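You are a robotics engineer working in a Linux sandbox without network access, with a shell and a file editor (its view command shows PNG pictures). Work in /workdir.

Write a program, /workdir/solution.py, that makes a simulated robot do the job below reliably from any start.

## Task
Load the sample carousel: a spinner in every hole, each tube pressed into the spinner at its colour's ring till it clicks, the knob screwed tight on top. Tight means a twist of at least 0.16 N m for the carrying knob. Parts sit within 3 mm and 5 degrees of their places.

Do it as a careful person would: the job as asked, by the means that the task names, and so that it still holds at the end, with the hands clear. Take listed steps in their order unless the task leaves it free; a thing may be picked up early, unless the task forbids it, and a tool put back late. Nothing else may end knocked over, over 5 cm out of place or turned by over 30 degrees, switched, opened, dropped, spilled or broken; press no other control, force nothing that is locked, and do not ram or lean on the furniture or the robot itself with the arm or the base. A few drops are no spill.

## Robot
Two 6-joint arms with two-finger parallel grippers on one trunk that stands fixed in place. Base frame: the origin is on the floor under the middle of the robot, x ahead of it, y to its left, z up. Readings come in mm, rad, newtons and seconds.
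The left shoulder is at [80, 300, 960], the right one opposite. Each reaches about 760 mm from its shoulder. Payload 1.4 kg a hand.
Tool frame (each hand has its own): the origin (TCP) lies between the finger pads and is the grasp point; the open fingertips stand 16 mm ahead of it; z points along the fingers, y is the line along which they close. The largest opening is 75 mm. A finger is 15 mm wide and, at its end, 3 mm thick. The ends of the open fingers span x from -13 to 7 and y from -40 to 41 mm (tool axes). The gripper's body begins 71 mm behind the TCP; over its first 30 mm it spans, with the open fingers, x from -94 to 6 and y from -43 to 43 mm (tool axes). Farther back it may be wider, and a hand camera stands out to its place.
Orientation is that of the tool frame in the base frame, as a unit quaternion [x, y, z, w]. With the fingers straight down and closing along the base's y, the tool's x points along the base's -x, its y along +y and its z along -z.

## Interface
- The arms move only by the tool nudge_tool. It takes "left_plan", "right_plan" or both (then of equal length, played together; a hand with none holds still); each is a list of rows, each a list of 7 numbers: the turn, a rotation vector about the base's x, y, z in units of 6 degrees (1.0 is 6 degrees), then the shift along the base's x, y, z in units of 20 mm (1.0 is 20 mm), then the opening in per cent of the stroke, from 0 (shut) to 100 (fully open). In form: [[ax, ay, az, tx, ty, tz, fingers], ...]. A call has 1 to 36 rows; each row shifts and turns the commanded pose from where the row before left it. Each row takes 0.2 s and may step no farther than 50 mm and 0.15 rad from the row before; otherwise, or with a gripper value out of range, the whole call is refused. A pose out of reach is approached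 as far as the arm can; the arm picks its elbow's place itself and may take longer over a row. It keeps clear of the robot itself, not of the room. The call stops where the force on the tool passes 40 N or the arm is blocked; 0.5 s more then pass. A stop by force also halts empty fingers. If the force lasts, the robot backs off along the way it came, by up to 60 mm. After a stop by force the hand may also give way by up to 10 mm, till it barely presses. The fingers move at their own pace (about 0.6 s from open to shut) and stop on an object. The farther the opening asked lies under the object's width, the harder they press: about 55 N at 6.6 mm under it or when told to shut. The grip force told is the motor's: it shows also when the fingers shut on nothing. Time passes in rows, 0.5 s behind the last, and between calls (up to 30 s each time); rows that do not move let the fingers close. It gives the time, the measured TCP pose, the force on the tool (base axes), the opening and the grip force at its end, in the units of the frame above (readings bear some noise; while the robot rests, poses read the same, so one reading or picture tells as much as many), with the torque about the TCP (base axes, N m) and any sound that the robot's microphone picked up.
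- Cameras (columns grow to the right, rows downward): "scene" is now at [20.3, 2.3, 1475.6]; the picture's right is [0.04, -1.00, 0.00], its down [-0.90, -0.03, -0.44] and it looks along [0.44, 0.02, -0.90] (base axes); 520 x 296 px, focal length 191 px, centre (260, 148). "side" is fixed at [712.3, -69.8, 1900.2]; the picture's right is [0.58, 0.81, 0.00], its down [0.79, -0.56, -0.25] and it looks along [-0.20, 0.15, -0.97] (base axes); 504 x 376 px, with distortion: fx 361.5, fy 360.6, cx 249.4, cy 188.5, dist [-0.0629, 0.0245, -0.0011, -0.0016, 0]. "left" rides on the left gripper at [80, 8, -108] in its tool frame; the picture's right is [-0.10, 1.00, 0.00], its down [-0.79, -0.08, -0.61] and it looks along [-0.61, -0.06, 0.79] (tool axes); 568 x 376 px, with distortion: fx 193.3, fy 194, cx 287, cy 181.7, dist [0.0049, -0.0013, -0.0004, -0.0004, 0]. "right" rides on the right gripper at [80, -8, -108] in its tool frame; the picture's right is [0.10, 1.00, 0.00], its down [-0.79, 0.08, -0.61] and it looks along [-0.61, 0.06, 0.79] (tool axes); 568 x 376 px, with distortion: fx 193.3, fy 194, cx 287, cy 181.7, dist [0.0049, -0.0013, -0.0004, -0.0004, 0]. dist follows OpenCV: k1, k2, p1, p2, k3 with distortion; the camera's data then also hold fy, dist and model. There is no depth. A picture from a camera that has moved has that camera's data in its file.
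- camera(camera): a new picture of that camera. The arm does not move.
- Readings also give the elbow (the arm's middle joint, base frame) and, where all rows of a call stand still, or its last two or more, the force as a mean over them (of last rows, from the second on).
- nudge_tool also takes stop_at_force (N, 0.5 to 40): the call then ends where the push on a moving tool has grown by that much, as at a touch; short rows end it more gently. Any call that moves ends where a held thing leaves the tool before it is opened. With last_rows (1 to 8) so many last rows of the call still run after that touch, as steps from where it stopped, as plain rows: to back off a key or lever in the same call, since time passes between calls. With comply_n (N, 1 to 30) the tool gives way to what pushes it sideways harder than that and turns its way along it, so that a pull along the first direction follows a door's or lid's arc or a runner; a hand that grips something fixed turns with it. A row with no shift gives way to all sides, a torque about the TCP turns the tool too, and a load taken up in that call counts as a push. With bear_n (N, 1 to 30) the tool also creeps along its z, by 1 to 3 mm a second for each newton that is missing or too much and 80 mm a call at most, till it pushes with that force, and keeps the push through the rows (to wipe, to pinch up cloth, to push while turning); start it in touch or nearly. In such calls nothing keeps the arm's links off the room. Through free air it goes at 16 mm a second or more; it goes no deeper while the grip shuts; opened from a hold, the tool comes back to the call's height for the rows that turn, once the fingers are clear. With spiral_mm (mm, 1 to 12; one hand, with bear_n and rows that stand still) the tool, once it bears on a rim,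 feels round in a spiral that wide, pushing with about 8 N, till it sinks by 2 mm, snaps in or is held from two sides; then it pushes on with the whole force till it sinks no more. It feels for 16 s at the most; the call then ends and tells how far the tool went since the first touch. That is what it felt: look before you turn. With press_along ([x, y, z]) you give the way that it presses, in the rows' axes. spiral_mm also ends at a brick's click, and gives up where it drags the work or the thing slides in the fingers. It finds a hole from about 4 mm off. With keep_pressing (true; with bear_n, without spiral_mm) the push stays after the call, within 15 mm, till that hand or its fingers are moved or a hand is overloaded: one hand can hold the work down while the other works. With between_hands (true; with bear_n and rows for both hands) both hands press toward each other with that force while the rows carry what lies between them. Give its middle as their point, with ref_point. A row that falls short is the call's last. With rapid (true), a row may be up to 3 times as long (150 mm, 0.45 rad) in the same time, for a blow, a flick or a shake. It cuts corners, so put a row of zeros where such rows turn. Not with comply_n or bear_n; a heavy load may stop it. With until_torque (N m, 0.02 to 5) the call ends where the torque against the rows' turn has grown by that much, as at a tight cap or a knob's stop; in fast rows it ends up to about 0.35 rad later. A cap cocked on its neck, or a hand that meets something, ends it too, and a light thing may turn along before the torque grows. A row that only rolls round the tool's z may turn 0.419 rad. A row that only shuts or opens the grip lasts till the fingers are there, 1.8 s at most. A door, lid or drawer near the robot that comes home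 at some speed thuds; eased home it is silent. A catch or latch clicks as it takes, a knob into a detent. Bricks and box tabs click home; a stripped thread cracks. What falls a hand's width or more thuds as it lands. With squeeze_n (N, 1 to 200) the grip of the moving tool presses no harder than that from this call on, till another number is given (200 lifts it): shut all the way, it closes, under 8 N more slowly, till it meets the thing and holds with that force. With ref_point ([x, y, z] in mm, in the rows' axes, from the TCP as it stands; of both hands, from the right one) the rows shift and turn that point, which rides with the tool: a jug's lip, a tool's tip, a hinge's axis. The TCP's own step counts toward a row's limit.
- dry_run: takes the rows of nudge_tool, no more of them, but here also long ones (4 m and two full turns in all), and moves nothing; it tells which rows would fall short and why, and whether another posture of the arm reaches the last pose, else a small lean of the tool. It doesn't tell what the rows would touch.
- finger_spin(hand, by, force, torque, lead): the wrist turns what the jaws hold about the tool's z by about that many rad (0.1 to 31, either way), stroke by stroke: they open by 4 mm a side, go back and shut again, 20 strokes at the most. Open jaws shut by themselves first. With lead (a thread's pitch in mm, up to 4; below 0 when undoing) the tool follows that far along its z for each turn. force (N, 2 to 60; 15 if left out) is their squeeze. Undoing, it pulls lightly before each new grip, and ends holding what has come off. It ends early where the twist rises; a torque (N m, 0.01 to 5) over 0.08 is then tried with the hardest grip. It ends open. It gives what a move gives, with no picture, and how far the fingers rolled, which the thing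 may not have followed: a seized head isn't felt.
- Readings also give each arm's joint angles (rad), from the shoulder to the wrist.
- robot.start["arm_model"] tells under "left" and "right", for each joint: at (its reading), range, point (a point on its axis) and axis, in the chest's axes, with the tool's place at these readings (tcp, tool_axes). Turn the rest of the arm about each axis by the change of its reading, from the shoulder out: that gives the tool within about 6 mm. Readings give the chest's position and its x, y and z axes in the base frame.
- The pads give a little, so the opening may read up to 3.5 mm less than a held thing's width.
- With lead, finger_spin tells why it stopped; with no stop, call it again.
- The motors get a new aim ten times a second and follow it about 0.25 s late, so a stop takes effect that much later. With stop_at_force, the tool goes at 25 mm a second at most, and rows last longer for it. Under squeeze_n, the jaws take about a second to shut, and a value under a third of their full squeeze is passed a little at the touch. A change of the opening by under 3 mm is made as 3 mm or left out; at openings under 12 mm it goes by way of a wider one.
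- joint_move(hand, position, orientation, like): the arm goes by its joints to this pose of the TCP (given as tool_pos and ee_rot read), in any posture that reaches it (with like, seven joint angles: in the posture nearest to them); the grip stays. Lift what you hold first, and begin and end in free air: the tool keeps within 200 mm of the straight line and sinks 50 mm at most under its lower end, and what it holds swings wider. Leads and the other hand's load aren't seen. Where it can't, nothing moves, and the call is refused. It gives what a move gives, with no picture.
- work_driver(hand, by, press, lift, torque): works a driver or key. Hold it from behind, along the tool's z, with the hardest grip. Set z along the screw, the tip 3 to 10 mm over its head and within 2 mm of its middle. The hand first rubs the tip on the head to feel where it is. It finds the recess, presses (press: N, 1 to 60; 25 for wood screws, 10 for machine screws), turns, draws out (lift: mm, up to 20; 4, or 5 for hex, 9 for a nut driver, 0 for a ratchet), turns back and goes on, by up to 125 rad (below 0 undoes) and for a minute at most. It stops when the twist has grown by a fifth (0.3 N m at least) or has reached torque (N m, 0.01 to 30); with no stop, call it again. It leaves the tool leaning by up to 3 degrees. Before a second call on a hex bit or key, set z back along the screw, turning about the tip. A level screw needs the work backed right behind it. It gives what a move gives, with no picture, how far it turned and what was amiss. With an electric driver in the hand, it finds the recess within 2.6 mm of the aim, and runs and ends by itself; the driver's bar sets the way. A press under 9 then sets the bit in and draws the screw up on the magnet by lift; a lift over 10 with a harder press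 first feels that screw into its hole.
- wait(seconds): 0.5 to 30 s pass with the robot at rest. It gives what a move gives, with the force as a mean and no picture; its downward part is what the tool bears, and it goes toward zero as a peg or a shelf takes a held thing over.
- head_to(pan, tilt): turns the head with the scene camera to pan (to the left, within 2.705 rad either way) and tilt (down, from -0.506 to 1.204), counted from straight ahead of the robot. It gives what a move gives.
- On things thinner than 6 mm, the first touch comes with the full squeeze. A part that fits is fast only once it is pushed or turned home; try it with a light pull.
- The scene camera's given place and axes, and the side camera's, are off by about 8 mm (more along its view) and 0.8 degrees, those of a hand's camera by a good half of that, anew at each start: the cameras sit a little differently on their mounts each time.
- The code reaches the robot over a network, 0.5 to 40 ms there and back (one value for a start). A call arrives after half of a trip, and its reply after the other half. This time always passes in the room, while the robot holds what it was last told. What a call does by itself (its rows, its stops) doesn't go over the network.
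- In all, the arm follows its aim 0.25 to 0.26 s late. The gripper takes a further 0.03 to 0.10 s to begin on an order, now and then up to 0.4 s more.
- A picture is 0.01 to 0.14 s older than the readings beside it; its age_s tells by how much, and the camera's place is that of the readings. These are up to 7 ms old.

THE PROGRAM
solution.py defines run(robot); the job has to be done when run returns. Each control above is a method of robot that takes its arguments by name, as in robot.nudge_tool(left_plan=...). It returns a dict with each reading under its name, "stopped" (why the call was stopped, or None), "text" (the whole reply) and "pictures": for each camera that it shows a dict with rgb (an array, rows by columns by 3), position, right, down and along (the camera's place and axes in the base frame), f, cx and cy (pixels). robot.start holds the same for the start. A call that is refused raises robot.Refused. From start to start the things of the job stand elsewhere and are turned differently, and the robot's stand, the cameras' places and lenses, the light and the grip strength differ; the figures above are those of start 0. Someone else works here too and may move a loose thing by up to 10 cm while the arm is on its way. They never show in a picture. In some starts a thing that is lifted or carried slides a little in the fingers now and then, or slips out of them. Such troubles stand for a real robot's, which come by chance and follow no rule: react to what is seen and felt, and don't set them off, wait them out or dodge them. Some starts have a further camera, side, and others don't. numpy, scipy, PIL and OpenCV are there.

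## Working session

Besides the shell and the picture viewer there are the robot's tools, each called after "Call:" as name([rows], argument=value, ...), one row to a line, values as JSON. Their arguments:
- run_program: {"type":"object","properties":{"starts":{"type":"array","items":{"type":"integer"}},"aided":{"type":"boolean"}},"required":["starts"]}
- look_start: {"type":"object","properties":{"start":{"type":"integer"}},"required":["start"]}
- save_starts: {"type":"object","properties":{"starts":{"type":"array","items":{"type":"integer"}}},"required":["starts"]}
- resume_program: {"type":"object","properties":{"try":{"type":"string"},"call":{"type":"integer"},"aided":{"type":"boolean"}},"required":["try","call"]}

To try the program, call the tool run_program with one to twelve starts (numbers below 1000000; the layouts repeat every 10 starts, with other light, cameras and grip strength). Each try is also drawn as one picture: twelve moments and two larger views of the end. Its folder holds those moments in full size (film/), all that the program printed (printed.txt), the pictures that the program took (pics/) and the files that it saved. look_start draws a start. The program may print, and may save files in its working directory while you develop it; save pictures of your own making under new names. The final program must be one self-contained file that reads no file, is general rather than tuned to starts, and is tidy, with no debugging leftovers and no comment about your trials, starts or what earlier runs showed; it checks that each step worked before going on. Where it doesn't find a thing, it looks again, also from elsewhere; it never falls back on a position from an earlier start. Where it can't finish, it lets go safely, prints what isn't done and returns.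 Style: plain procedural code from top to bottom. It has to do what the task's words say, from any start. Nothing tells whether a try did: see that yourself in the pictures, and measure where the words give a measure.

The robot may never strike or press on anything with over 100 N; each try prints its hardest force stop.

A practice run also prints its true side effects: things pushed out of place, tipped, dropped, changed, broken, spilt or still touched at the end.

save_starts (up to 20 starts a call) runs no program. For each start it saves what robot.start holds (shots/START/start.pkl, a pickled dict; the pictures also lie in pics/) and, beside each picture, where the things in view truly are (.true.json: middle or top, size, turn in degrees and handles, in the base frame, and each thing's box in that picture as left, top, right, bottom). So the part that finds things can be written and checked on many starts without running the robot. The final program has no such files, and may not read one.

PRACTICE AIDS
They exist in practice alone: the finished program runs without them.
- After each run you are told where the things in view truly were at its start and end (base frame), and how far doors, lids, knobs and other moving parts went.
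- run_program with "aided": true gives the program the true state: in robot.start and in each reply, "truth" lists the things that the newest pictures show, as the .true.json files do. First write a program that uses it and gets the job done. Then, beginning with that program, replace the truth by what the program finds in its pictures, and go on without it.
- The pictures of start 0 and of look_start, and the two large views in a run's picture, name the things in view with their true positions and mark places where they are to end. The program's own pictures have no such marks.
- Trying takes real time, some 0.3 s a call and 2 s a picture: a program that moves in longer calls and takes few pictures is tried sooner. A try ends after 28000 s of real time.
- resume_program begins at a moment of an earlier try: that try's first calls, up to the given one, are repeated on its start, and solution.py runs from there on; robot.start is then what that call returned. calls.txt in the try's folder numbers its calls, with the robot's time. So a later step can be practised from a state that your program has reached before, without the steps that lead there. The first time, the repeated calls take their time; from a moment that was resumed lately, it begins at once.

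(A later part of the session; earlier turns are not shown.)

Call:
run_program(starts=[50,51,52,53,54,55,56,57,58,59,61,66])

```text
start 50: the program ran to its end; ended at 2264 s after 1070 calls; force stops 0; side effects: none; picture: runs/025_start50/film.png
truly, at the start (base frame, mm): sample carousel middle [583.0, 21.0, 839.0], turned -91.0 degrees; carousel spinner middle [498.0, 190.0, 783.0], turned 16.0 degrees; carousel spinner middle [484.0, 238.0, 783.0], turned 41.0 degrees; carousel spinner middle [470.0, 286.0, 783.0], turned 66.0 degrees; carousel spinner middle [457.0, 334.0, 783.0], turned 91.0 degrees; carousel spinner middle [549.0, 204.0, 783.0], turned 116.0 degrees; carousel spinner middle [536.0, 252.0, 783.0], turned 141.0 degrees; carousel spinner middle [522.0, 300.0, 783.0], turned 166.0 degrees; carousel spinner middle [509.0, 349.0, 783.0], turned -169.0 degrees; red-capped tube middle [479.0, -233.0, 836.0], turned 17.0 degrees; blue-capped tube middle [414.0, -200.0, 836.0], turned 17.0 degrees; yellow-capped tube middle [451.0, -137.0, 836.0], turned 17.0 degrees; green-capped tube middle [441.0, -296.0, 836.0], turned 17.0 degrees; white-capped tube middle [400.0, -153.0, 836.0], turned 17.0 degrees; purple-capped tube middle [464.0, -185.0, 836.0], turned 17.0 degrees; orange-capped tube middle [427.0, -248.0, 836.0], turned 17.0 degrees
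truly, at the end (base frame, mm): sample carousel middle [580.0, 21.0, 839.0], turned -93.0 degrees; carousel spinner middle [556.0, 88.0, 861.0], turned 2.0 degrees; carousel spinner middle [611.0, 86.0, 861.0], turned 46.0 degrees; carousel spinner middle [645.0, -10.0, 861.0], turned 23.0 degrees; carousel spinner middle [513.0, -4.0, 861.0], turned 94.0 degrees; carousel spinner middle [516.0, 51.0, 861.0], turned 135.0 degrees; carousel spinner middle [549.0, -45.0, 861.0], turned 126.0 degrees; carousel spinner middle [605.0, -47.0, 861.0], turned -173.0 degrees; red-capped tube middle [516.0, 51.0, 847.0], turned 41.0 degrees; blue-capped tube middle [556.0, 88.0, 847.0], turned 39.0 degrees; yellow-capped tube middle [611.0, 86.0, 847.0], turned 45.0 degrees; green-capped tube middle [648.0, 46.0, 847.0], turned 35.0 degrees; white-capped tube middle [645.0, -10.0, 847.0], turned 20.0 degrees; purple-capped tube middle [605.0, -47.0, 847.0], turned 97.0 degrees; orange-capped tube middle [549.0, -45.0, 847.0], turned 35.0 degrees; black-capped tube middle [513.0, -4.0, 847.0], turned 44.0 degrees
The carousel is loaded and its knob is tight.

start 51: the program crashed; ended at 698 s after 352 calls; force stops 0; side effects: run tube green is still touched; picture: runs/025_start51/film.png
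truly, at the start (base frame, mm): sample carousel middle [629.0, 33.0, 839.0], turned -89.0 degrees; carousel spinner middle [531.0, 201.0, 783.0], turned 10.0 degrees; carousel spinner middle [522.0, 250.0, 783.0], turned 35.0 degrees; carousel spinner middle [513.0, 299.0, 783.0], turned 60.0 degrees; carousel spinner middle [505.0, 348.0, 783.0], turned 85.0 degrees; carousel spinner middle [584.0, 210.0, 783.0], turned 110.0 degrees; carousel spinner middle [576.0, 259.0, 783.0], turned 135.0 degrees; carousel spinner middle [567.0, 309.0, 783.0], turned 160.0 degrees; carousel spinner middle [558.0, 358.0, 783.0], turned -175.0 degrees; red-capped tube middle [507.0, -262.0, 836.0], turned 6.0 degrees; blue-capped tube middle [447.0, -220.0, 836.0], turned 6.0 degrees; yellow-capped tube middle [495.0, -163.0, 836.0], turned 8.0 degrees; green-capped tube middle [461.0, -322.0, 836.0], turned 37.0 degrees; white-capped tube middle [442.0, -170.0, 836.0], turned 7.0 degrees; purple-capped tube middle [502.0, -213.0, 836.0], turned 8.0 degrees; orange-capped tube middle [455.0, -272.0, 836.0], turned 15.0 degrees
truly, at the end (base frame, mm): sample carousel middle [629.0, 33.0, 839.0], turned -89.0 degrees; carousel spinner middle [658.0, -33.0, 861.0], turned 9.0 degrees; carousel spinner middle [655.0, 100.0, 861.0], turned 9.0 degrees; carousel spinner middle [696.0, 6.0, 861.0], turned 28.0 degrees; carousel spinner middle [695.0, 61.0, 861.0], turned 44.0 degrees; carousel spinner middle [563.0, 4.0, 861.0], turned 88.0 degrees; carousel spinner middle [562.0, 59.0, 861.0], turned 101.0 degrees; carousel spinner middle [602.0, -34.0, 861.0], turned 129.0 degrees; carousel spinner middle [600.0, 99.0, 861.0], turned 159.0 degrees; red-capped tube middle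 [507.0, -262.0, 836.0], turned 6.0 degrees; blue-capped tube middle [447.0, -220.0, 836.0], turned 6.0 degrees; yellow-capped tube middle [495.0, -163.0, 836.0], turned 8.0 degrees; green-capped tube middle [248.0, 17.0, 949.0], turned 49.0 degrees; white-capped tube middle [442.0, -170.0, 836.0], turned 7.0 degrees; purple-capped tube middle [502.0, -213.0, 836.0], turned 8.0 degrees; orange-capped tube middle [455.0, -272.0, 836.0], turned 15.0 degrees
Traceback (most recent call last):
  File "solution.py", line 2127, in run
    persist(s, *steps[0][1:])
    ~~~~~~~^^^^^^^^^^^^^^^^^^
  File "solution.py", line 2062, in persist
    recover(s)
    ~~~~~~~^^^
  File "solution.py", line 2051, in recover
    find_again(s, name)
    ~~~~~~~~~~^^^^^^^^^
  File "solution.py", line 2016, in find_again
    confirm(s, name, overview(s, [name])[name])
                     ~~~~~~~~^^^^^^^^^^^
  File "solution.py", line 1375, in overview
    fold(s, hand, swing)
    ~~~~^^^^^^^^^^^^^^^^
  File "solution.py", line 1338, in fold
    travel(s, hand, goal)
    ~~~~~~^^^^^^^^^^^^^^^
  File "solution.py", line 1051, in travel
    follow(s, hand, route(s, hand, goal))
    ~~~~~~^^^^^^^^^^^^^^^^^^^^^^^^^^^^^^^
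  File "solution.py", line 1012, in follow
    send(s, hand, back[:np.argmax(np.r_[effort(arm.q, back) > 50, True]) + 1])
    ~~~~^^^^^^^^^^^^^^^^^^^^^^^^^^^^^^^^^^^^^^^^^^^^^^^^^^^^^^^^^^^^^^^^^^^^^^
  File "solution.py", line 951, in send
    reply = s.robot.nudge_tool(**{hand + "_plan": part.tolist()}, **options)
  File "solution.py", line 2171, in call
    o = getattr(self.r, name)(**kw)
Refused: row 5 steps farther than a row can; nothing moved

start 52: the program crashed; ended at 759 s after 362 calls; force stops 0; side effects: none; picture: runs/025_start52/film.png
truly, at the start (base frame, mm): sample carousel middle [611.0, 26.0, 839.0], turned -87.0 degrees; carousel spinner middle [449.0, 211.0, 783.0], turned 22.0 degrees; carousel spinner middle [431.0, 257.0, 783.0], turned 47.0 degrees; carousel spinner middle [412.0, 304.0, 783.0], turned 72.0 degrees; carousel spinner middle [393.0, 350.0, 783.0], turned 97.0 degrees; carousel spinner middle [499.0, 231.0, 783.0], turned 122.0 degrees; carousel spinner middle [481.0, 278.0, 783.0], turned 147.0 degrees; carousel spinner middle [462.0, 324.0, 783.0], turned 172.0 degrees; carousel spinner middle [443.0, 370.0, 783.0], turned -163.0 degrees; red-capped tube middle [527.0, -250.0, 836.0], turned 7.0 degrees; blue-capped tube middle [470.0, -207.0, 836.0], turned 7.0 degrees; yellow-capped tube middle [517.0, -151.0, 836.0], turned 7.0 degrees; green-capped tube middle [480.0, -306.0, 836.0], turned 7.0 degrees; white-capped tube middle [463.0, -158.0, 836.0], turned 7.0 degrees; purple-capped tube middle [521.0, -200.0, 836.0], turned 7.0 degrees; orange-capped tube middle [474.0, -257.0, 836.0], turned 7.0 degrees
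truly, at the end (base frame, mm): sample carousel middle [611.0, 26.0, 839.0], turned -87.0 degrees; carousel spinner middle [679.0, 2.0, 861.0], turned -8.0 degrees; carousel spinner middle [588.0, -42.0, 861.0], turned 27.0 degrees; carousel spinner middle [635.0, 94.0, 861.0], turned 30.0 degrees; carousel spinner middle [676.0, 57.0, 861.0], turned 66.0 degrees; carousel spinner middle [544.0, 50.0, 861.0], turned 104.0 degrees; carousel spinner middle [546.0, -6.0, 861.0], turned 98.0 degrees; carousel spinner middle [580.0, 91.0, 861.0], turned 134.0 degrees; carousel spinner middle [643.0, -39.0, 861.0], turned 137.0 degrees; red-capped tube middle [527.0, -250.0, 836.0], turned 7.0 degrees; blue-capped tube middle [470.0, -207.0, 836.0], turned 7.0 degrees; yellow-capped tube middle [517.0, -151.0, 836.0], turned 7.0 degrees; green-capped tube middle [480.0, -306.0, 836.0], turned 7.0 degrees; white-capped tube middle [679.0, 3.0, 848.0], turned 87.0 degrees; purple-capped tube middle [521.0, -200.0, 836.0], turned 7.0 degrees; orange-capped tube middle [474.0, -257.0, 836.0], turned 7.0 degrees
Traceback (most recent call last):
  File "solution.py", line 2127, in run
    persist(s, *steps[0][1:])
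    ~~~~~~~^^^^^^^^^^^^^^^^^^
  File "solution.py", line 2063, in persist
    return step(s, *arguments)
  File "solution.py", line 2105, in load_tube
    check_seat(s, TUBES[hole])
    ~~~~~~~~~~^^^^^^^^^^^^^^^^
  File "solution.py", line 1828, in check_seat
    if not seen_from_around(s, name):
           ~~~~~~~~~~~~~~~~^^^^^^^^^
  File "solution.py", line 1312, in seen_from_around
    top = point_on(s, name, CYLINDERS[kind_of(name)][:, 3].max() - 15)
                            ~~~~~~~~~~~~~~~~~~~~~~~~^^^^^^
TypeError: list indices must be integers or slices, not tuple

start 53: the program ran to its end; ended at 2105 s after 1004 calls; force stops 0; side effects: none; picture: runs/025_start53/film.png
truly, at the start (base frame, mm): sample carousel middle [571.0, 79.0, 839.0], turned -95.0 degrees; carousel spinner middle [393.0, 276.0, 783.0], turned -39.0 degrees; carousel spinner middle [424.0, 315.0, 783.0], turned -14.0 degrees; carousel spinner middle [456.0, 354.0, 783.0], turned 11.0 degrees; carousel spinner middle [487.0, 393.0, 783.0], turned 36.0 degrees; carousel spinner middle [435.0, 243.0, 783.0], turned 61.0 degrees; carousel spinner middle [466.0, 282.0, 783.0], turned 86.0 degrees; carousel spinner middle [498.0, 320.0, 783.0], turned 111.0 degrees; carousel spinner middle [529.0, 359.0, 783.0], turned 136.0 degrees; red-capped tube middle [517.0, -217.0, 836.0], turned -7.0 degrees; blue-capped tube middle [471.0, -162.0, 836.0], turned -7.0 degrees; yellow-capped tube middle [531.0, -118.0, 836.0], turned -7.0 degrees; green-capped tube middle [458.0, -260.0, 836.0], turned -7.0 degrees; white-capped tube middle [477.0, -112.0, 836.0], turned -7.0 degrees; purple-capped tube middle [523.0, -167.0, 836.0], turned -7.0 degrees; orange-capped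 tube middle [463.0, -211.0, 836.0], turned -7.0 degrees
truly, at the end (base frame, mm): sample carousel middle [564.0, 73.0, 839.0], turned -97.0 degrees; carousel spinner middle [634.0, 92.0, 861.0], turned -59.0 degrees; carousel spinner middle [627.0, 38.0, 861.0], turned -47.0 degrees; carousel spinner middle [584.0, 4.0, 861.0], turned 5.0 degrees; carousel spinner middle [529.0, 10.0, 861.0], turned -8.0 degrees; carousel spinner middle [600.0, 135.0, 861.0], turned 29.0 degrees; carousel spinner middle [545.0, 142.0, 861.0], turned 54.0 degrees; carousel spinner middle [502.0, 108.0, 861.0], turned 77.0 degrees; carousel spinner middle [495.0, 54.0, 861.0], turned 99.0 degrees; red-capped tube middle [502.0, 108.0, 847.0], turned 26.0 degrees; blue-capped tube middle [545.0, 142.0, 847.0], turned 19.0 degrees; yellow-capped tube middle [600.0, 135.0, 847.0], turned 18.0 degrees; green-capped tube middle [634.0, 92.0, 847.0], turned -32.0 degrees; white-capped tube middle [627.0, 38.0, 847.0], turned 21.0 degrees; purple-capped tube middle [584.0, 4.0, 847.0], turned 36.0 degrees; orange-capped tube middle [529.0, 10.0, 847.0], turned 10.0 degrees
The carousel is loaded and its knob is tight.

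start 54: the program ran to its end; ended at 180 s after 71 calls; force stops 0; side effects: none; picture: runs/025_start54/film.png
truly, at the start (base frame, mm): sample carousel middle [616.0, 48.0, 839.0], turned -93.0 degrees; carousel spinner middle [511.0, 241.0, 783.0], turned 21.0 degrees; carousel spinner middle [493.0, 288.0, 783.0], turned 46.0 degrees; carousel spinner middle [475.0, 334.0, 783.0], turned 71.0 degrees; carousel spinner middle [457.0, 381.0, 783.0], turned 96.0 degrees; carousel spinner middle [561.0, 260.0, 783.0], turned 121.0 degrees; carousel spinner middle [543.0, 307.0, 783.0], turned 146.0 degrees; carousel spinner middle [526.0, 354.0, 783.0], turned 171.0 degrees; carousel spinner middle [508.0, 400.0, 783.0], turned -164.0 degrees; red-capped tube middle [521.0, -285.0, 836.0], turned 3.0 degrees; blue-capped tube middle [466.0, -238.0, 836.0], turned 3.0 degrees; yellow-capped tube middle [517.0, -185.0, 836.0], turned 3.0 degrees; green-capped tube middle [469.0, -338.0, 836.0], turned 3.0 degrees; white-capped tube middle [463.0, -188.0, 836.0], turned 3.0 degrees; purple-capped tube middle [517.0, -235.0, 836.0], turned 3.0 degrees; orange-capped tube middle [466.0, -288.0, 836.0], turned 3.0 degrees
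truly, at the end (base frame, mm): sample carousel middle [616.0, 48.0, 839.0], turned -93.0 degrees; carousel spinner middle [511.0, 241.0, 783.0], turned 21.0 degrees; carousel spinner middle [493.0, 288.0, 783.0], turned 46.0 degrees; carousel spinner middle [475.0, 334.0, 783.0], turned 71.0 degrees; carousel spinner middle [457.0, 381.0, 783.0], turned 92.0 degrees; carousel spinner middle [561.0, 260.0, 783.0], turned 121.0 degrees; carousel spinner middle [544.0, 307.0, 783.0], turned 146.0 degrees; carousel spinner middle [526.0, 354.0, 783.0], turned 171.0 degrees; carousel spinner middle [508.0, 400.0, 783.0], turned -164.0 degrees; red-capped tube middle [521.0, -285.0, 836.0], turned 3.0 degrees; blue-capped tube middle [466.0, -238.0, 836.0], turned 3.0 degrees; yellow-capped tube middle [517.0, -185.0, 836.0], turned 3.0 degrees; green-capped tube middle [469.0, -338.0, 836.0], turned 3.0 degrees; white-capped tube middle [463.0, -188.0, 836.0], turned 3.0 degrees; purple-capped tube middle [517.0, -235.0, 836.0], turned 3.0 degrees; orange-capped tube middle [466.0, -288.0, 836.0], turned 3.0 degrees
Stopped, as no hand can bring the spinner to its place. Not done: set a spinner at the green ring; set a spinner at the white ring; set a spinner at the yellow ring; set a spinner at the purple ring; set a spinner at the blue ring; set a spinner at the orange ring; set a spinner at the red ring; set a spinner at the black ring; set the green tube in; press the green tube home; set the white tube in; press the white tube home; set the yellow tube in; press the yellow tube home; set the purple tube in; press the purple tube home; set the blue tube in; press the blue tube home; set the orange tube in; press the orange tube home; set the red tube in; press the red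 tube home; set the black tube in; press the black tube home; set the knob on; tighten the knob

start 55: the simulator could not run this start; take another

start 56: the program ran to its end; ended at 2321 s after 1117 calls; force stops 0; side effects: none; picture: runs/025_start56/film.png
truly, at the start (base frame, mm): sample carousel middle [628.0, 22.0, 839.0], turned -87.0 degrees; carousel spinner middle [481.0, 241.0, 783.0], turned 19.0 degrees; carousel spinner middle [464.0, 288.0, 783.0], turned 44.0 degrees; carousel spinner middle [448.0, 335.0, 783.0], turned 69.0 degrees; carousel spinner middle [431.0, 382.0, 783.0], turned 94.0 degrees; carousel spinner middle [532.0, 258.0, 783.0], turned 119.0 degrees; carousel spinner middle [515.0, 306.0, 783.0], turned 144.0 degrees; carousel spinner middle [499.0, 353.0, 783.0], turned 169.0 degrees; carousel spinner middle [482.0, 400.0, 783.0], turned -166.0 degrees; red-capped tube middle [546.0, -256.0, 836.0], turned -6.0 degrees; blue-capped tube middle [499.0, -202.0, 836.0], turned -6.0 degrees; yellow-capped tube middle [557.0, -158.0, 836.0], turned -6.0 degrees; green-capped tube middle [487.0, -301.0, 836.0], turned -6.0 degrees; white-capped tube middle [504.0, -152.0, 836.0], turned -6.0 degrees; purple-capped tube middle [550.0, -207.0, 836.0], turned -6.0 degrees; orange-capped tube middle [492.0, -251.0, 836.0], turned -6.0 degrees
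truly, at the end (base frame, mm): sample carousel middle [618.0, 14.0, 839.0], turned -102.0 degrees; carousel spinner middle [678.0, -27.0, 861.0], turned -8.0 degrees; carousel spinner middle [689.0, 27.0, 861.0], turned -22.0 degrees; carousel spinner middle [578.0, -46.0, 861.0], turned 21.0 degrees; carousel spinner middle [659.0, 73.0, 861.0], turned 44.0 degrees; carousel spinner middle [632.0, -57.0, 861.0], turned 58.0 degrees; carousel spinner middle [559.0, 54.0, 861.0], turned 99.0 degrees; carousel spinner middle [548.0, 1.0, 861.0], turned 109.0 degrees; carousel spinner middle [605.0, 84.0, 861.0], turned 148.0 degrees; red-capped tube middle [559.0, 54.0, 847.0], turned 10.0 degrees; blue-capped tube middle [605.0, 84.0, 847.0], turned 0.0 degrees; yellow-capped tube middle [659.0, 73.0, 847.0], turned 11.0 degrees; green-capped tube middle [689.0, 27.0, 847.0], turned -33.0 degrees; white-capped tube middle [678.0, -27.0, 847.0], turned 41.0 degrees; purple-capped tube middle [632.0, -57.0, 847.0], turned 12.0 degrees; orange-capped tube middle [578.0, -46.0, 847.0], turned -3.0 degrees
The carousel is loaded and its knob is tight.

start 57: the program ran to its end; ended at 2157 s after 1019 calls; force stops 0; side effects: none; picture: runs/025_start57/film.png
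truly, at the start (base frame, mm): sample carousel middle [589.0, 31.0, 839.0], turned -87.0 degrees; carousel spinner middle [425.0, 229.0, 783.0], turned -7.0 degrees; carousel spinner middle [431.0, 279.0, 783.0], turned 18.0 degrees; carousel spinner middle [437.0, 329.0, 783.0], turned 43.0 degrees; carousel spinner middle [443.0, 378.0, 783.0], turned 68.0 degrees; carousel spinner middle [479.0, 223.0, 783.0], turned 93.0 degrees; carousel spinner middle [485.0, 272.0, 783.0], turned 118.0 degrees; carousel spinner middle [491.0, 322.0, 783.0], turned 143.0 degrees; carousel spinner middle [497.0, 372.0, 783.0], turned 168.0 degrees; red-capped tube middle [518.0, -262.0, 836.0], turned 35.0 degrees; blue-capped tube middle [447.0, -251.0, 836.0], turned 35.0 degrees; yellow-capped tube middle [462.0, -179.0, 836.0], turned 35.0 degrees; green-capped tube middle [502.0, -334.0, 836.0], turned 35.0 degrees; white-capped tube middle [418.0, -210.0, 836.0], turned 35.0 degrees; purple-capped tube middle [489.0, -221.0, 836.0], turned 35.0 degrees; orange-capped tube middle [474.0, -293.0, 836.0], turned 35.0 degrees
truly, at the end (base frame, mm): sample carousel middle [586.0, 33.0, 839.0], turned -92.0 degrees; carousel spinner middle [654.0, 58.0, 861.0], turned -62.0 degrees; carousel spinner middle [652.0, 3.0, 861.0], turned -16.0 degrees; carousel spinner middle [616.0, 98.0, 861.0], turned 23.0 degrees; carousel spinner middle [611.0, -34.0, 861.0], turned 22.0 degrees; carousel spinner middle [556.0, -33.0, 861.0], turned 79.0 degrees; carousel spinner middle [561.0, 100.0, 861.0], turned 94.0 degrees; carousel spinner middle [521.0, 62.0, 861.0], turned 106.0 degrees; carousel spinner middle [519.0, 7.0, 861.0], turned 118.0 degrees; red-capped tube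 middle [521.0, 62.0, 847.0], turned 61.0 degrees; blue-capped tube middle [561.0, 100.0, 847.0], turned 57.0 degrees; yellow-capped tube middle [616.0, 98.0, 847.0], turned 57.0 degrees; green-capped tube middle [654.0, 58.0, 847.0], turned 46.0 degrees; white-capped tube middle [652.0, 3.0, 847.0], turned 41.0 degrees; purple-capped tube middle [611.0, -34.0, 847.0], turned 80.0 degrees; orange-capped tube middle [556.0, -33.0, 847.0], turned 56.0 degrees
The carousel is loaded and its knob is tight.

start 58: the program ran to its end; ended at 2129 s after 1014 calls; force stops 0; side effects: none; picture: runs/025_start58/film.png
truly, at the start (base frame, mm): sample carousel middle [584.0, 59.0, 839.0], turned -90.0 degrees; carousel spinner middle [472.0, 210.0, 783.0], turned 11.0 degrees; carousel spinner middle [463.0, 259.0, 783.0], turned 36.0 degrees; carousel spinner middle [454.0, 308.0, 783.0], turned 61.0 degrees; carousel spinner middle [444.0, 357.0, 783.0], turned 86.0 degrees; carousel spinner middle [525.0, 220.0, 783.0], turned 111.0 degrees; carousel spinner middle [516.0, 269.0, 783.0], turned 136.0 degrees; carousel spinner middle [507.0, 318.0, 783.0], turned 161.0 degrees; carousel spinner middle [498.0, 367.0, 783.0], turned -174.0 degrees; red-capped tube middle [477.0, -226.0, 836.0], turned 32.0 degrees; blue-capped tube middle [407.0, -212.0, 836.0], turned 32.0 degrees; yellow-capped tube middle [427.0, -141.0, 836.0], turned 32.0 degrees; green-capped tube middle [458.0, -297.0, 836.0], turned 32.0 degrees; white-capped tube middle [381.0, -169.0, 836.0], turned 32.0 degrees; purple-capped tube middle [451.0, -184.0, 836.0], turned 32.0 degrees; orange-capped tube middle [431.0, -255.0, 836.0], turned 32.0 degrees
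truly, at the end (base frame, mm): sample carousel middle [583.0, 59.0, 839.0], turned -90.0 degrees; carousel spinner middle [610.0, -8.0, 861.0], turned 37.0 degrees; carousel spinner middle [611.0, 125.0, 861.0], turned 7.0 degrees; carousel spinner middle [650.0, 31.0, 861.0], turned 30.0 degrees; carousel spinner middle [517.0, 31.0, 861.0], turned 93.0 degrees; carousel spinner middle [517.0, 86.0, 861.0], turned 105.0 degrees; carousel spinner middle [555.0, -7.0, 861.0], turned 126.0 degrees; carousel spinner middle [556.0, 125.0, 861.0], turned 162.0 degrees; red-capped tube middle [517.0, 86.0, 847.0], turned 63.0 degrees; blue-capped tube middle [556.0, 125.0, 847.0], turned 71.0 degrees; yellow-capped tube middle [611.0, 125.0, 847.0], turned 68.0 degrees; green-capped tube middle [650.0, 86.0, 847.0], turned 60.0 degrees; white-capped tube middle [650.0, 31.0, 847.0], turned 96.0 degrees; purple-capped tube middle [610.0, -8.0, 847.0], turned 99.0 degrees; orange-capped tube middle [555.0, -7.0, 847.0], turned 53.0 degrees; black-capped tube middle [517.0, 31.0, 847.0], turned 63.0 degrees
The carousel is loaded and its knob is tight.

start 59: the program ran to its end; ended at 2026 s after 926 calls; force stops 0; side effects: none; picture: runs/025_start59/film.png
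truly, at the start (base frame, mm): sample carousel middle [364.0, 433.0, 839.0], turned -48.0 degrees; carousel spinner middle [216.0, 563.0, 783.0], turned 31.0 degrees; carousel spinner middle [190.0, 606.0, 783.0], turned 56.0 degrees; carousel spinner middle [164.0, 649.0, 783.0], turned 81.0 degrees; carousel spinner middle [138.0, 692.0, 783.0], turned 106.0 degrees; carousel spinner middle [262.0, 591.0, 783.0], turned 131.0 degrees; carousel spinner middle [236.0, 634.0, 783.0], turned 156.0 degrees; carousel spinner middle [211.0, 677.0, 783.0], turned -179.0 degrees; carousel spinner middle [185.0, 720.0, 783.0], turned -154.0 degrees; red-capped tube middle [496.0, 159.0, 836.0], turned 22.0 degrees; blue-capped tube middle [429.0, 184.0, 836.0], turned 22.0 degrees; yellow-capped tube middle [460.0, 251.0, 836.0], turned 22.0 degrees; green-capped tube middle [465.0, 92.0, 836.0], turned 22.0 degrees; white-capped tube middle [410.0, 231.0, 836.0], turned 22.0 degrees; purple-capped tube middle [477.0, 205.0, 836.0], turned 22.0 degrees; orange-capped tube middle [446.0, 138.0, 836.0], turned 22.0 degrees
truly, at the end (base frame, mm): sample carousel middle [363.0, 432.0, 839.0], turned -49.0 degrees; carousel spinner middle [395.0, 496.0, 861.0], turned 45.0 degrees; carousel spinner middle [431.0, 454.0, 861.0], turned -7.0 degrees; carousel spinner middle [427.0, 400.0, 861.0], turned -5.0 degrees; carousel spinner middle [386.0, 364.0, 861.0], turned 34.0 degrees; carousel spinner middle [341.0, 500.0, 861.0], turned 119.0 degrees; carousel spinner middle [299.0, 464.0, 861.0], turned 110.0 degrees; carousel spinner middle [295.0, 409.0, 861.0], turned 126.0 degrees; carousel spinner middle [331.0, 367.0, 861.0], turned 151.0 degrees; red-capped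 tube middle [295.0, 409.0, 847.0], turned 70.0 degrees; blue-capped tube middle [299.0, 464.0, 847.0], turned 74.0 degrees; yellow-capped tube middle [341.0, 500.0, 847.0], turned 64.0 degrees; green-capped tube middle [395.0, 496.0, 847.0], turned 101.0 degrees; white-capped tube middle [431.0, 454.0, 847.0], turned 53.0 degrees; purple-capped tube middle [427.0, 400.0, 847.0], turned 34.0 degrees; orange-capped tube middle [386.0, 364.0, 847.0], turned 61.0 degrees
The carousel is loaded and its knob is tight.

start 61: the program ran to its end; ended at 2246 s after 1051 calls; force stops 0; side effects: none; picture: runs/025_start61/film.png
truly, at the start (base frame, mm): sample carousel middle [629.0, 33.0, 839.0], turned -89.0 degrees; carousel spinner middle [531.0, 201.0, 783.0], turned 10.0 degrees; carousel spinner middle [522.0, 250.0, 783.0], turned 35.0 degrees; carousel spinner middle [513.0, 299.0, 783.0], turned 60.0 degrees; carousel spinner middle [505.0, 348.0, 783.0], turned 85.0 degrees; carousel spinner middle [584.0, 210.0, 783.0], turned 110.0 degrees; carousel spinner middle [576.0, 259.0, 783.0], turned 135.0 degrees; carousel spinner middle [567.0, 309.0, 783.0], turned 160.0 degrees; carousel spinner middle [558.0, 358.0, 783.0], turned -175.0 degrees; red-capped tube middle [507.0, -262.0, 836.0], turned 7.0 degrees; blue-capped tube middle [448.0, -220.0, 836.0], turned 6.0 degrees; yellow-capped tube middle [495.0, -164.0, 836.0], turned 7.0 degrees; green-capped tube middle [462.0, -322.0, 836.0], turned 11.0 degrees; white-capped tube middle [442.0, -172.0, 836.0], turned 7.0 degrees; purple-capped tube middle [501.0, -213.0, 836.0], turned 8.0 degrees; orange-capped tube middle [454.0, -273.0, 836.0], turned 14.0 degrees
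truly, at the end (base frame, mm): sample carousel middle [623.0, 32.0, 839.0], turned -93.0 degrees; carousel spinner middle [647.0, -36.0, 861.0], turned 5.0 degrees; carousel spinner middle [654.0, 97.0, 861.0], turned 9.0 degrees; carousel spinner middle [688.0, 1.0, 861.0], turned 28.0 degrees; carousel spinner middle [691.0, 56.0, 861.0], turned 41.0 degrees; carousel spinner middle [555.0, 8.0, 861.0], turned 84.0 degrees; carousel spinner middle [558.0, 63.0, 861.0], turned 100.0 degrees; carousel spinner middle [592.0, -33.0, 861.0], turned 128.0 degrees; carousel spinner middle [598.0, 100.0, 861.0], turned 152.0 degrees; red-capped tube middle [558.0, 63.0, 847.0], turned 29.0 degrees; blue-capped tube middle [598.0, 100.0, 847.0], turned 20.0 degrees; yellow-capped tube middle [654.0, 97.0, 847.0], turned 30.0 degrees; white-capped tube middle [688.0, 1.0, 847.0], turned 12.0 degrees; purple-capped tube middle [647.0, -36.0, 847.0], turned 89.0 degrees; orange-capped tube middle [592.0, -33.0, 847.0], turned 31.0 degrees; black-capped tube middle [555.0, 8.0, 847.0], turned 42.0 degrees
The carousel is loaded and its knob is tight.

start 66: the program ran to its end; ended at 2203 s after 1051 calls; force stops 0; side effects: none; picture: runs/025_start66/film.png
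truly, at the start (base frame, mm): sample carousel middle [628.0, 22.0, 839.0], turned -87.0 degrees; carousel spinner middle [481.0, 241.0, 783.0], turned 19.0 degrees; carousel spinner middle [464.0, 288.0, 783.0], turned 44.0 degrees; carousel spinner middle [448.0, 335.0, 783.0], turned 69.0 degrees; carousel spinner middle [431.0, 382.0, 783.0], turned 94.0 degrees; carousel spinner middle [532.0, 258.0, 783.0], turned 119.0 degrees; carousel spinner middle [515.0, 306.0, 783.0], turned 144.0 degrees; carousel spinner middle [499.0, 353.0, 783.0], turned 169.0 degrees; carousel spinner middle [482.0, 400.0, 783.0], turned -166.0 degrees; red-capped tube middle [546.0, -256.0, 836.0], turned -6.0 degrees; blue-capped tube middle [499.0, -202.0, 836.0], turned -6.0 degrees; yellow-capped tube middle [557.0, -158.0, 836.0], turned -6.0 degrees; green-capped tube middle [487.0, -301.0, 836.0], turned -6.0 degrees; white-capped tube middle [504.0, -152.0, 836.0], turned -6.0 degrees; purple-capped tube middle [550.0, -207.0, 836.0], turned -6.0 degrees; orange-capped tube middle [492.0, -251.0, 836.0], turned -6.0 degrees
truly, at the end (base frame, mm): sample carousel middle [627.0, 22.0, 839.0], turned -88.0 degrees; carousel spinner middle [694.0, -3.0, 861.0], turned -4.0 degrees; carousel spinner middle [656.0, -43.0, 861.0], turned 7.0 degrees; carousel spinner middle [652.0, 89.0, 861.0], turned 62.0 degrees; carousel spinner middle [559.0, 47.0, 861.0], turned 97.0 degrees; carousel spinner middle [561.0, -8.0, 861.0], turned 96.0 degrees; carousel spinner middle [597.0, 87.0, 861.0], turned 135.0 degrees; carousel spinner middle [601.0, -45.0, 861.0], turned 146.0 degrees; red-capped tube middle [559.0, 47.0, 847.0], turned 19.0 degrees; blue-capped tube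 middle [597.0, 87.0, 847.0], turned 12.0 degrees; yellow-capped tube middle [652.0, 89.0, 847.0], turned 18.0 degrees; green-capped tube middle [692.0, 52.0, 847.0], turned -21.0 degrees; white-capped tube middle [694.0, -3.0, 847.0], turned 56.0 degrees; purple-capped tube middle [656.0, -43.0, 847.0], turned 26.0 degrees; orange-capped tube middle [601.0, -45.0, 847.0], turned 9.0 degrees; black-capped tube middle [561.0, -8.0, 847.0], turned 22.0 degrees
The carousel is loaded and its knob is tight.
```

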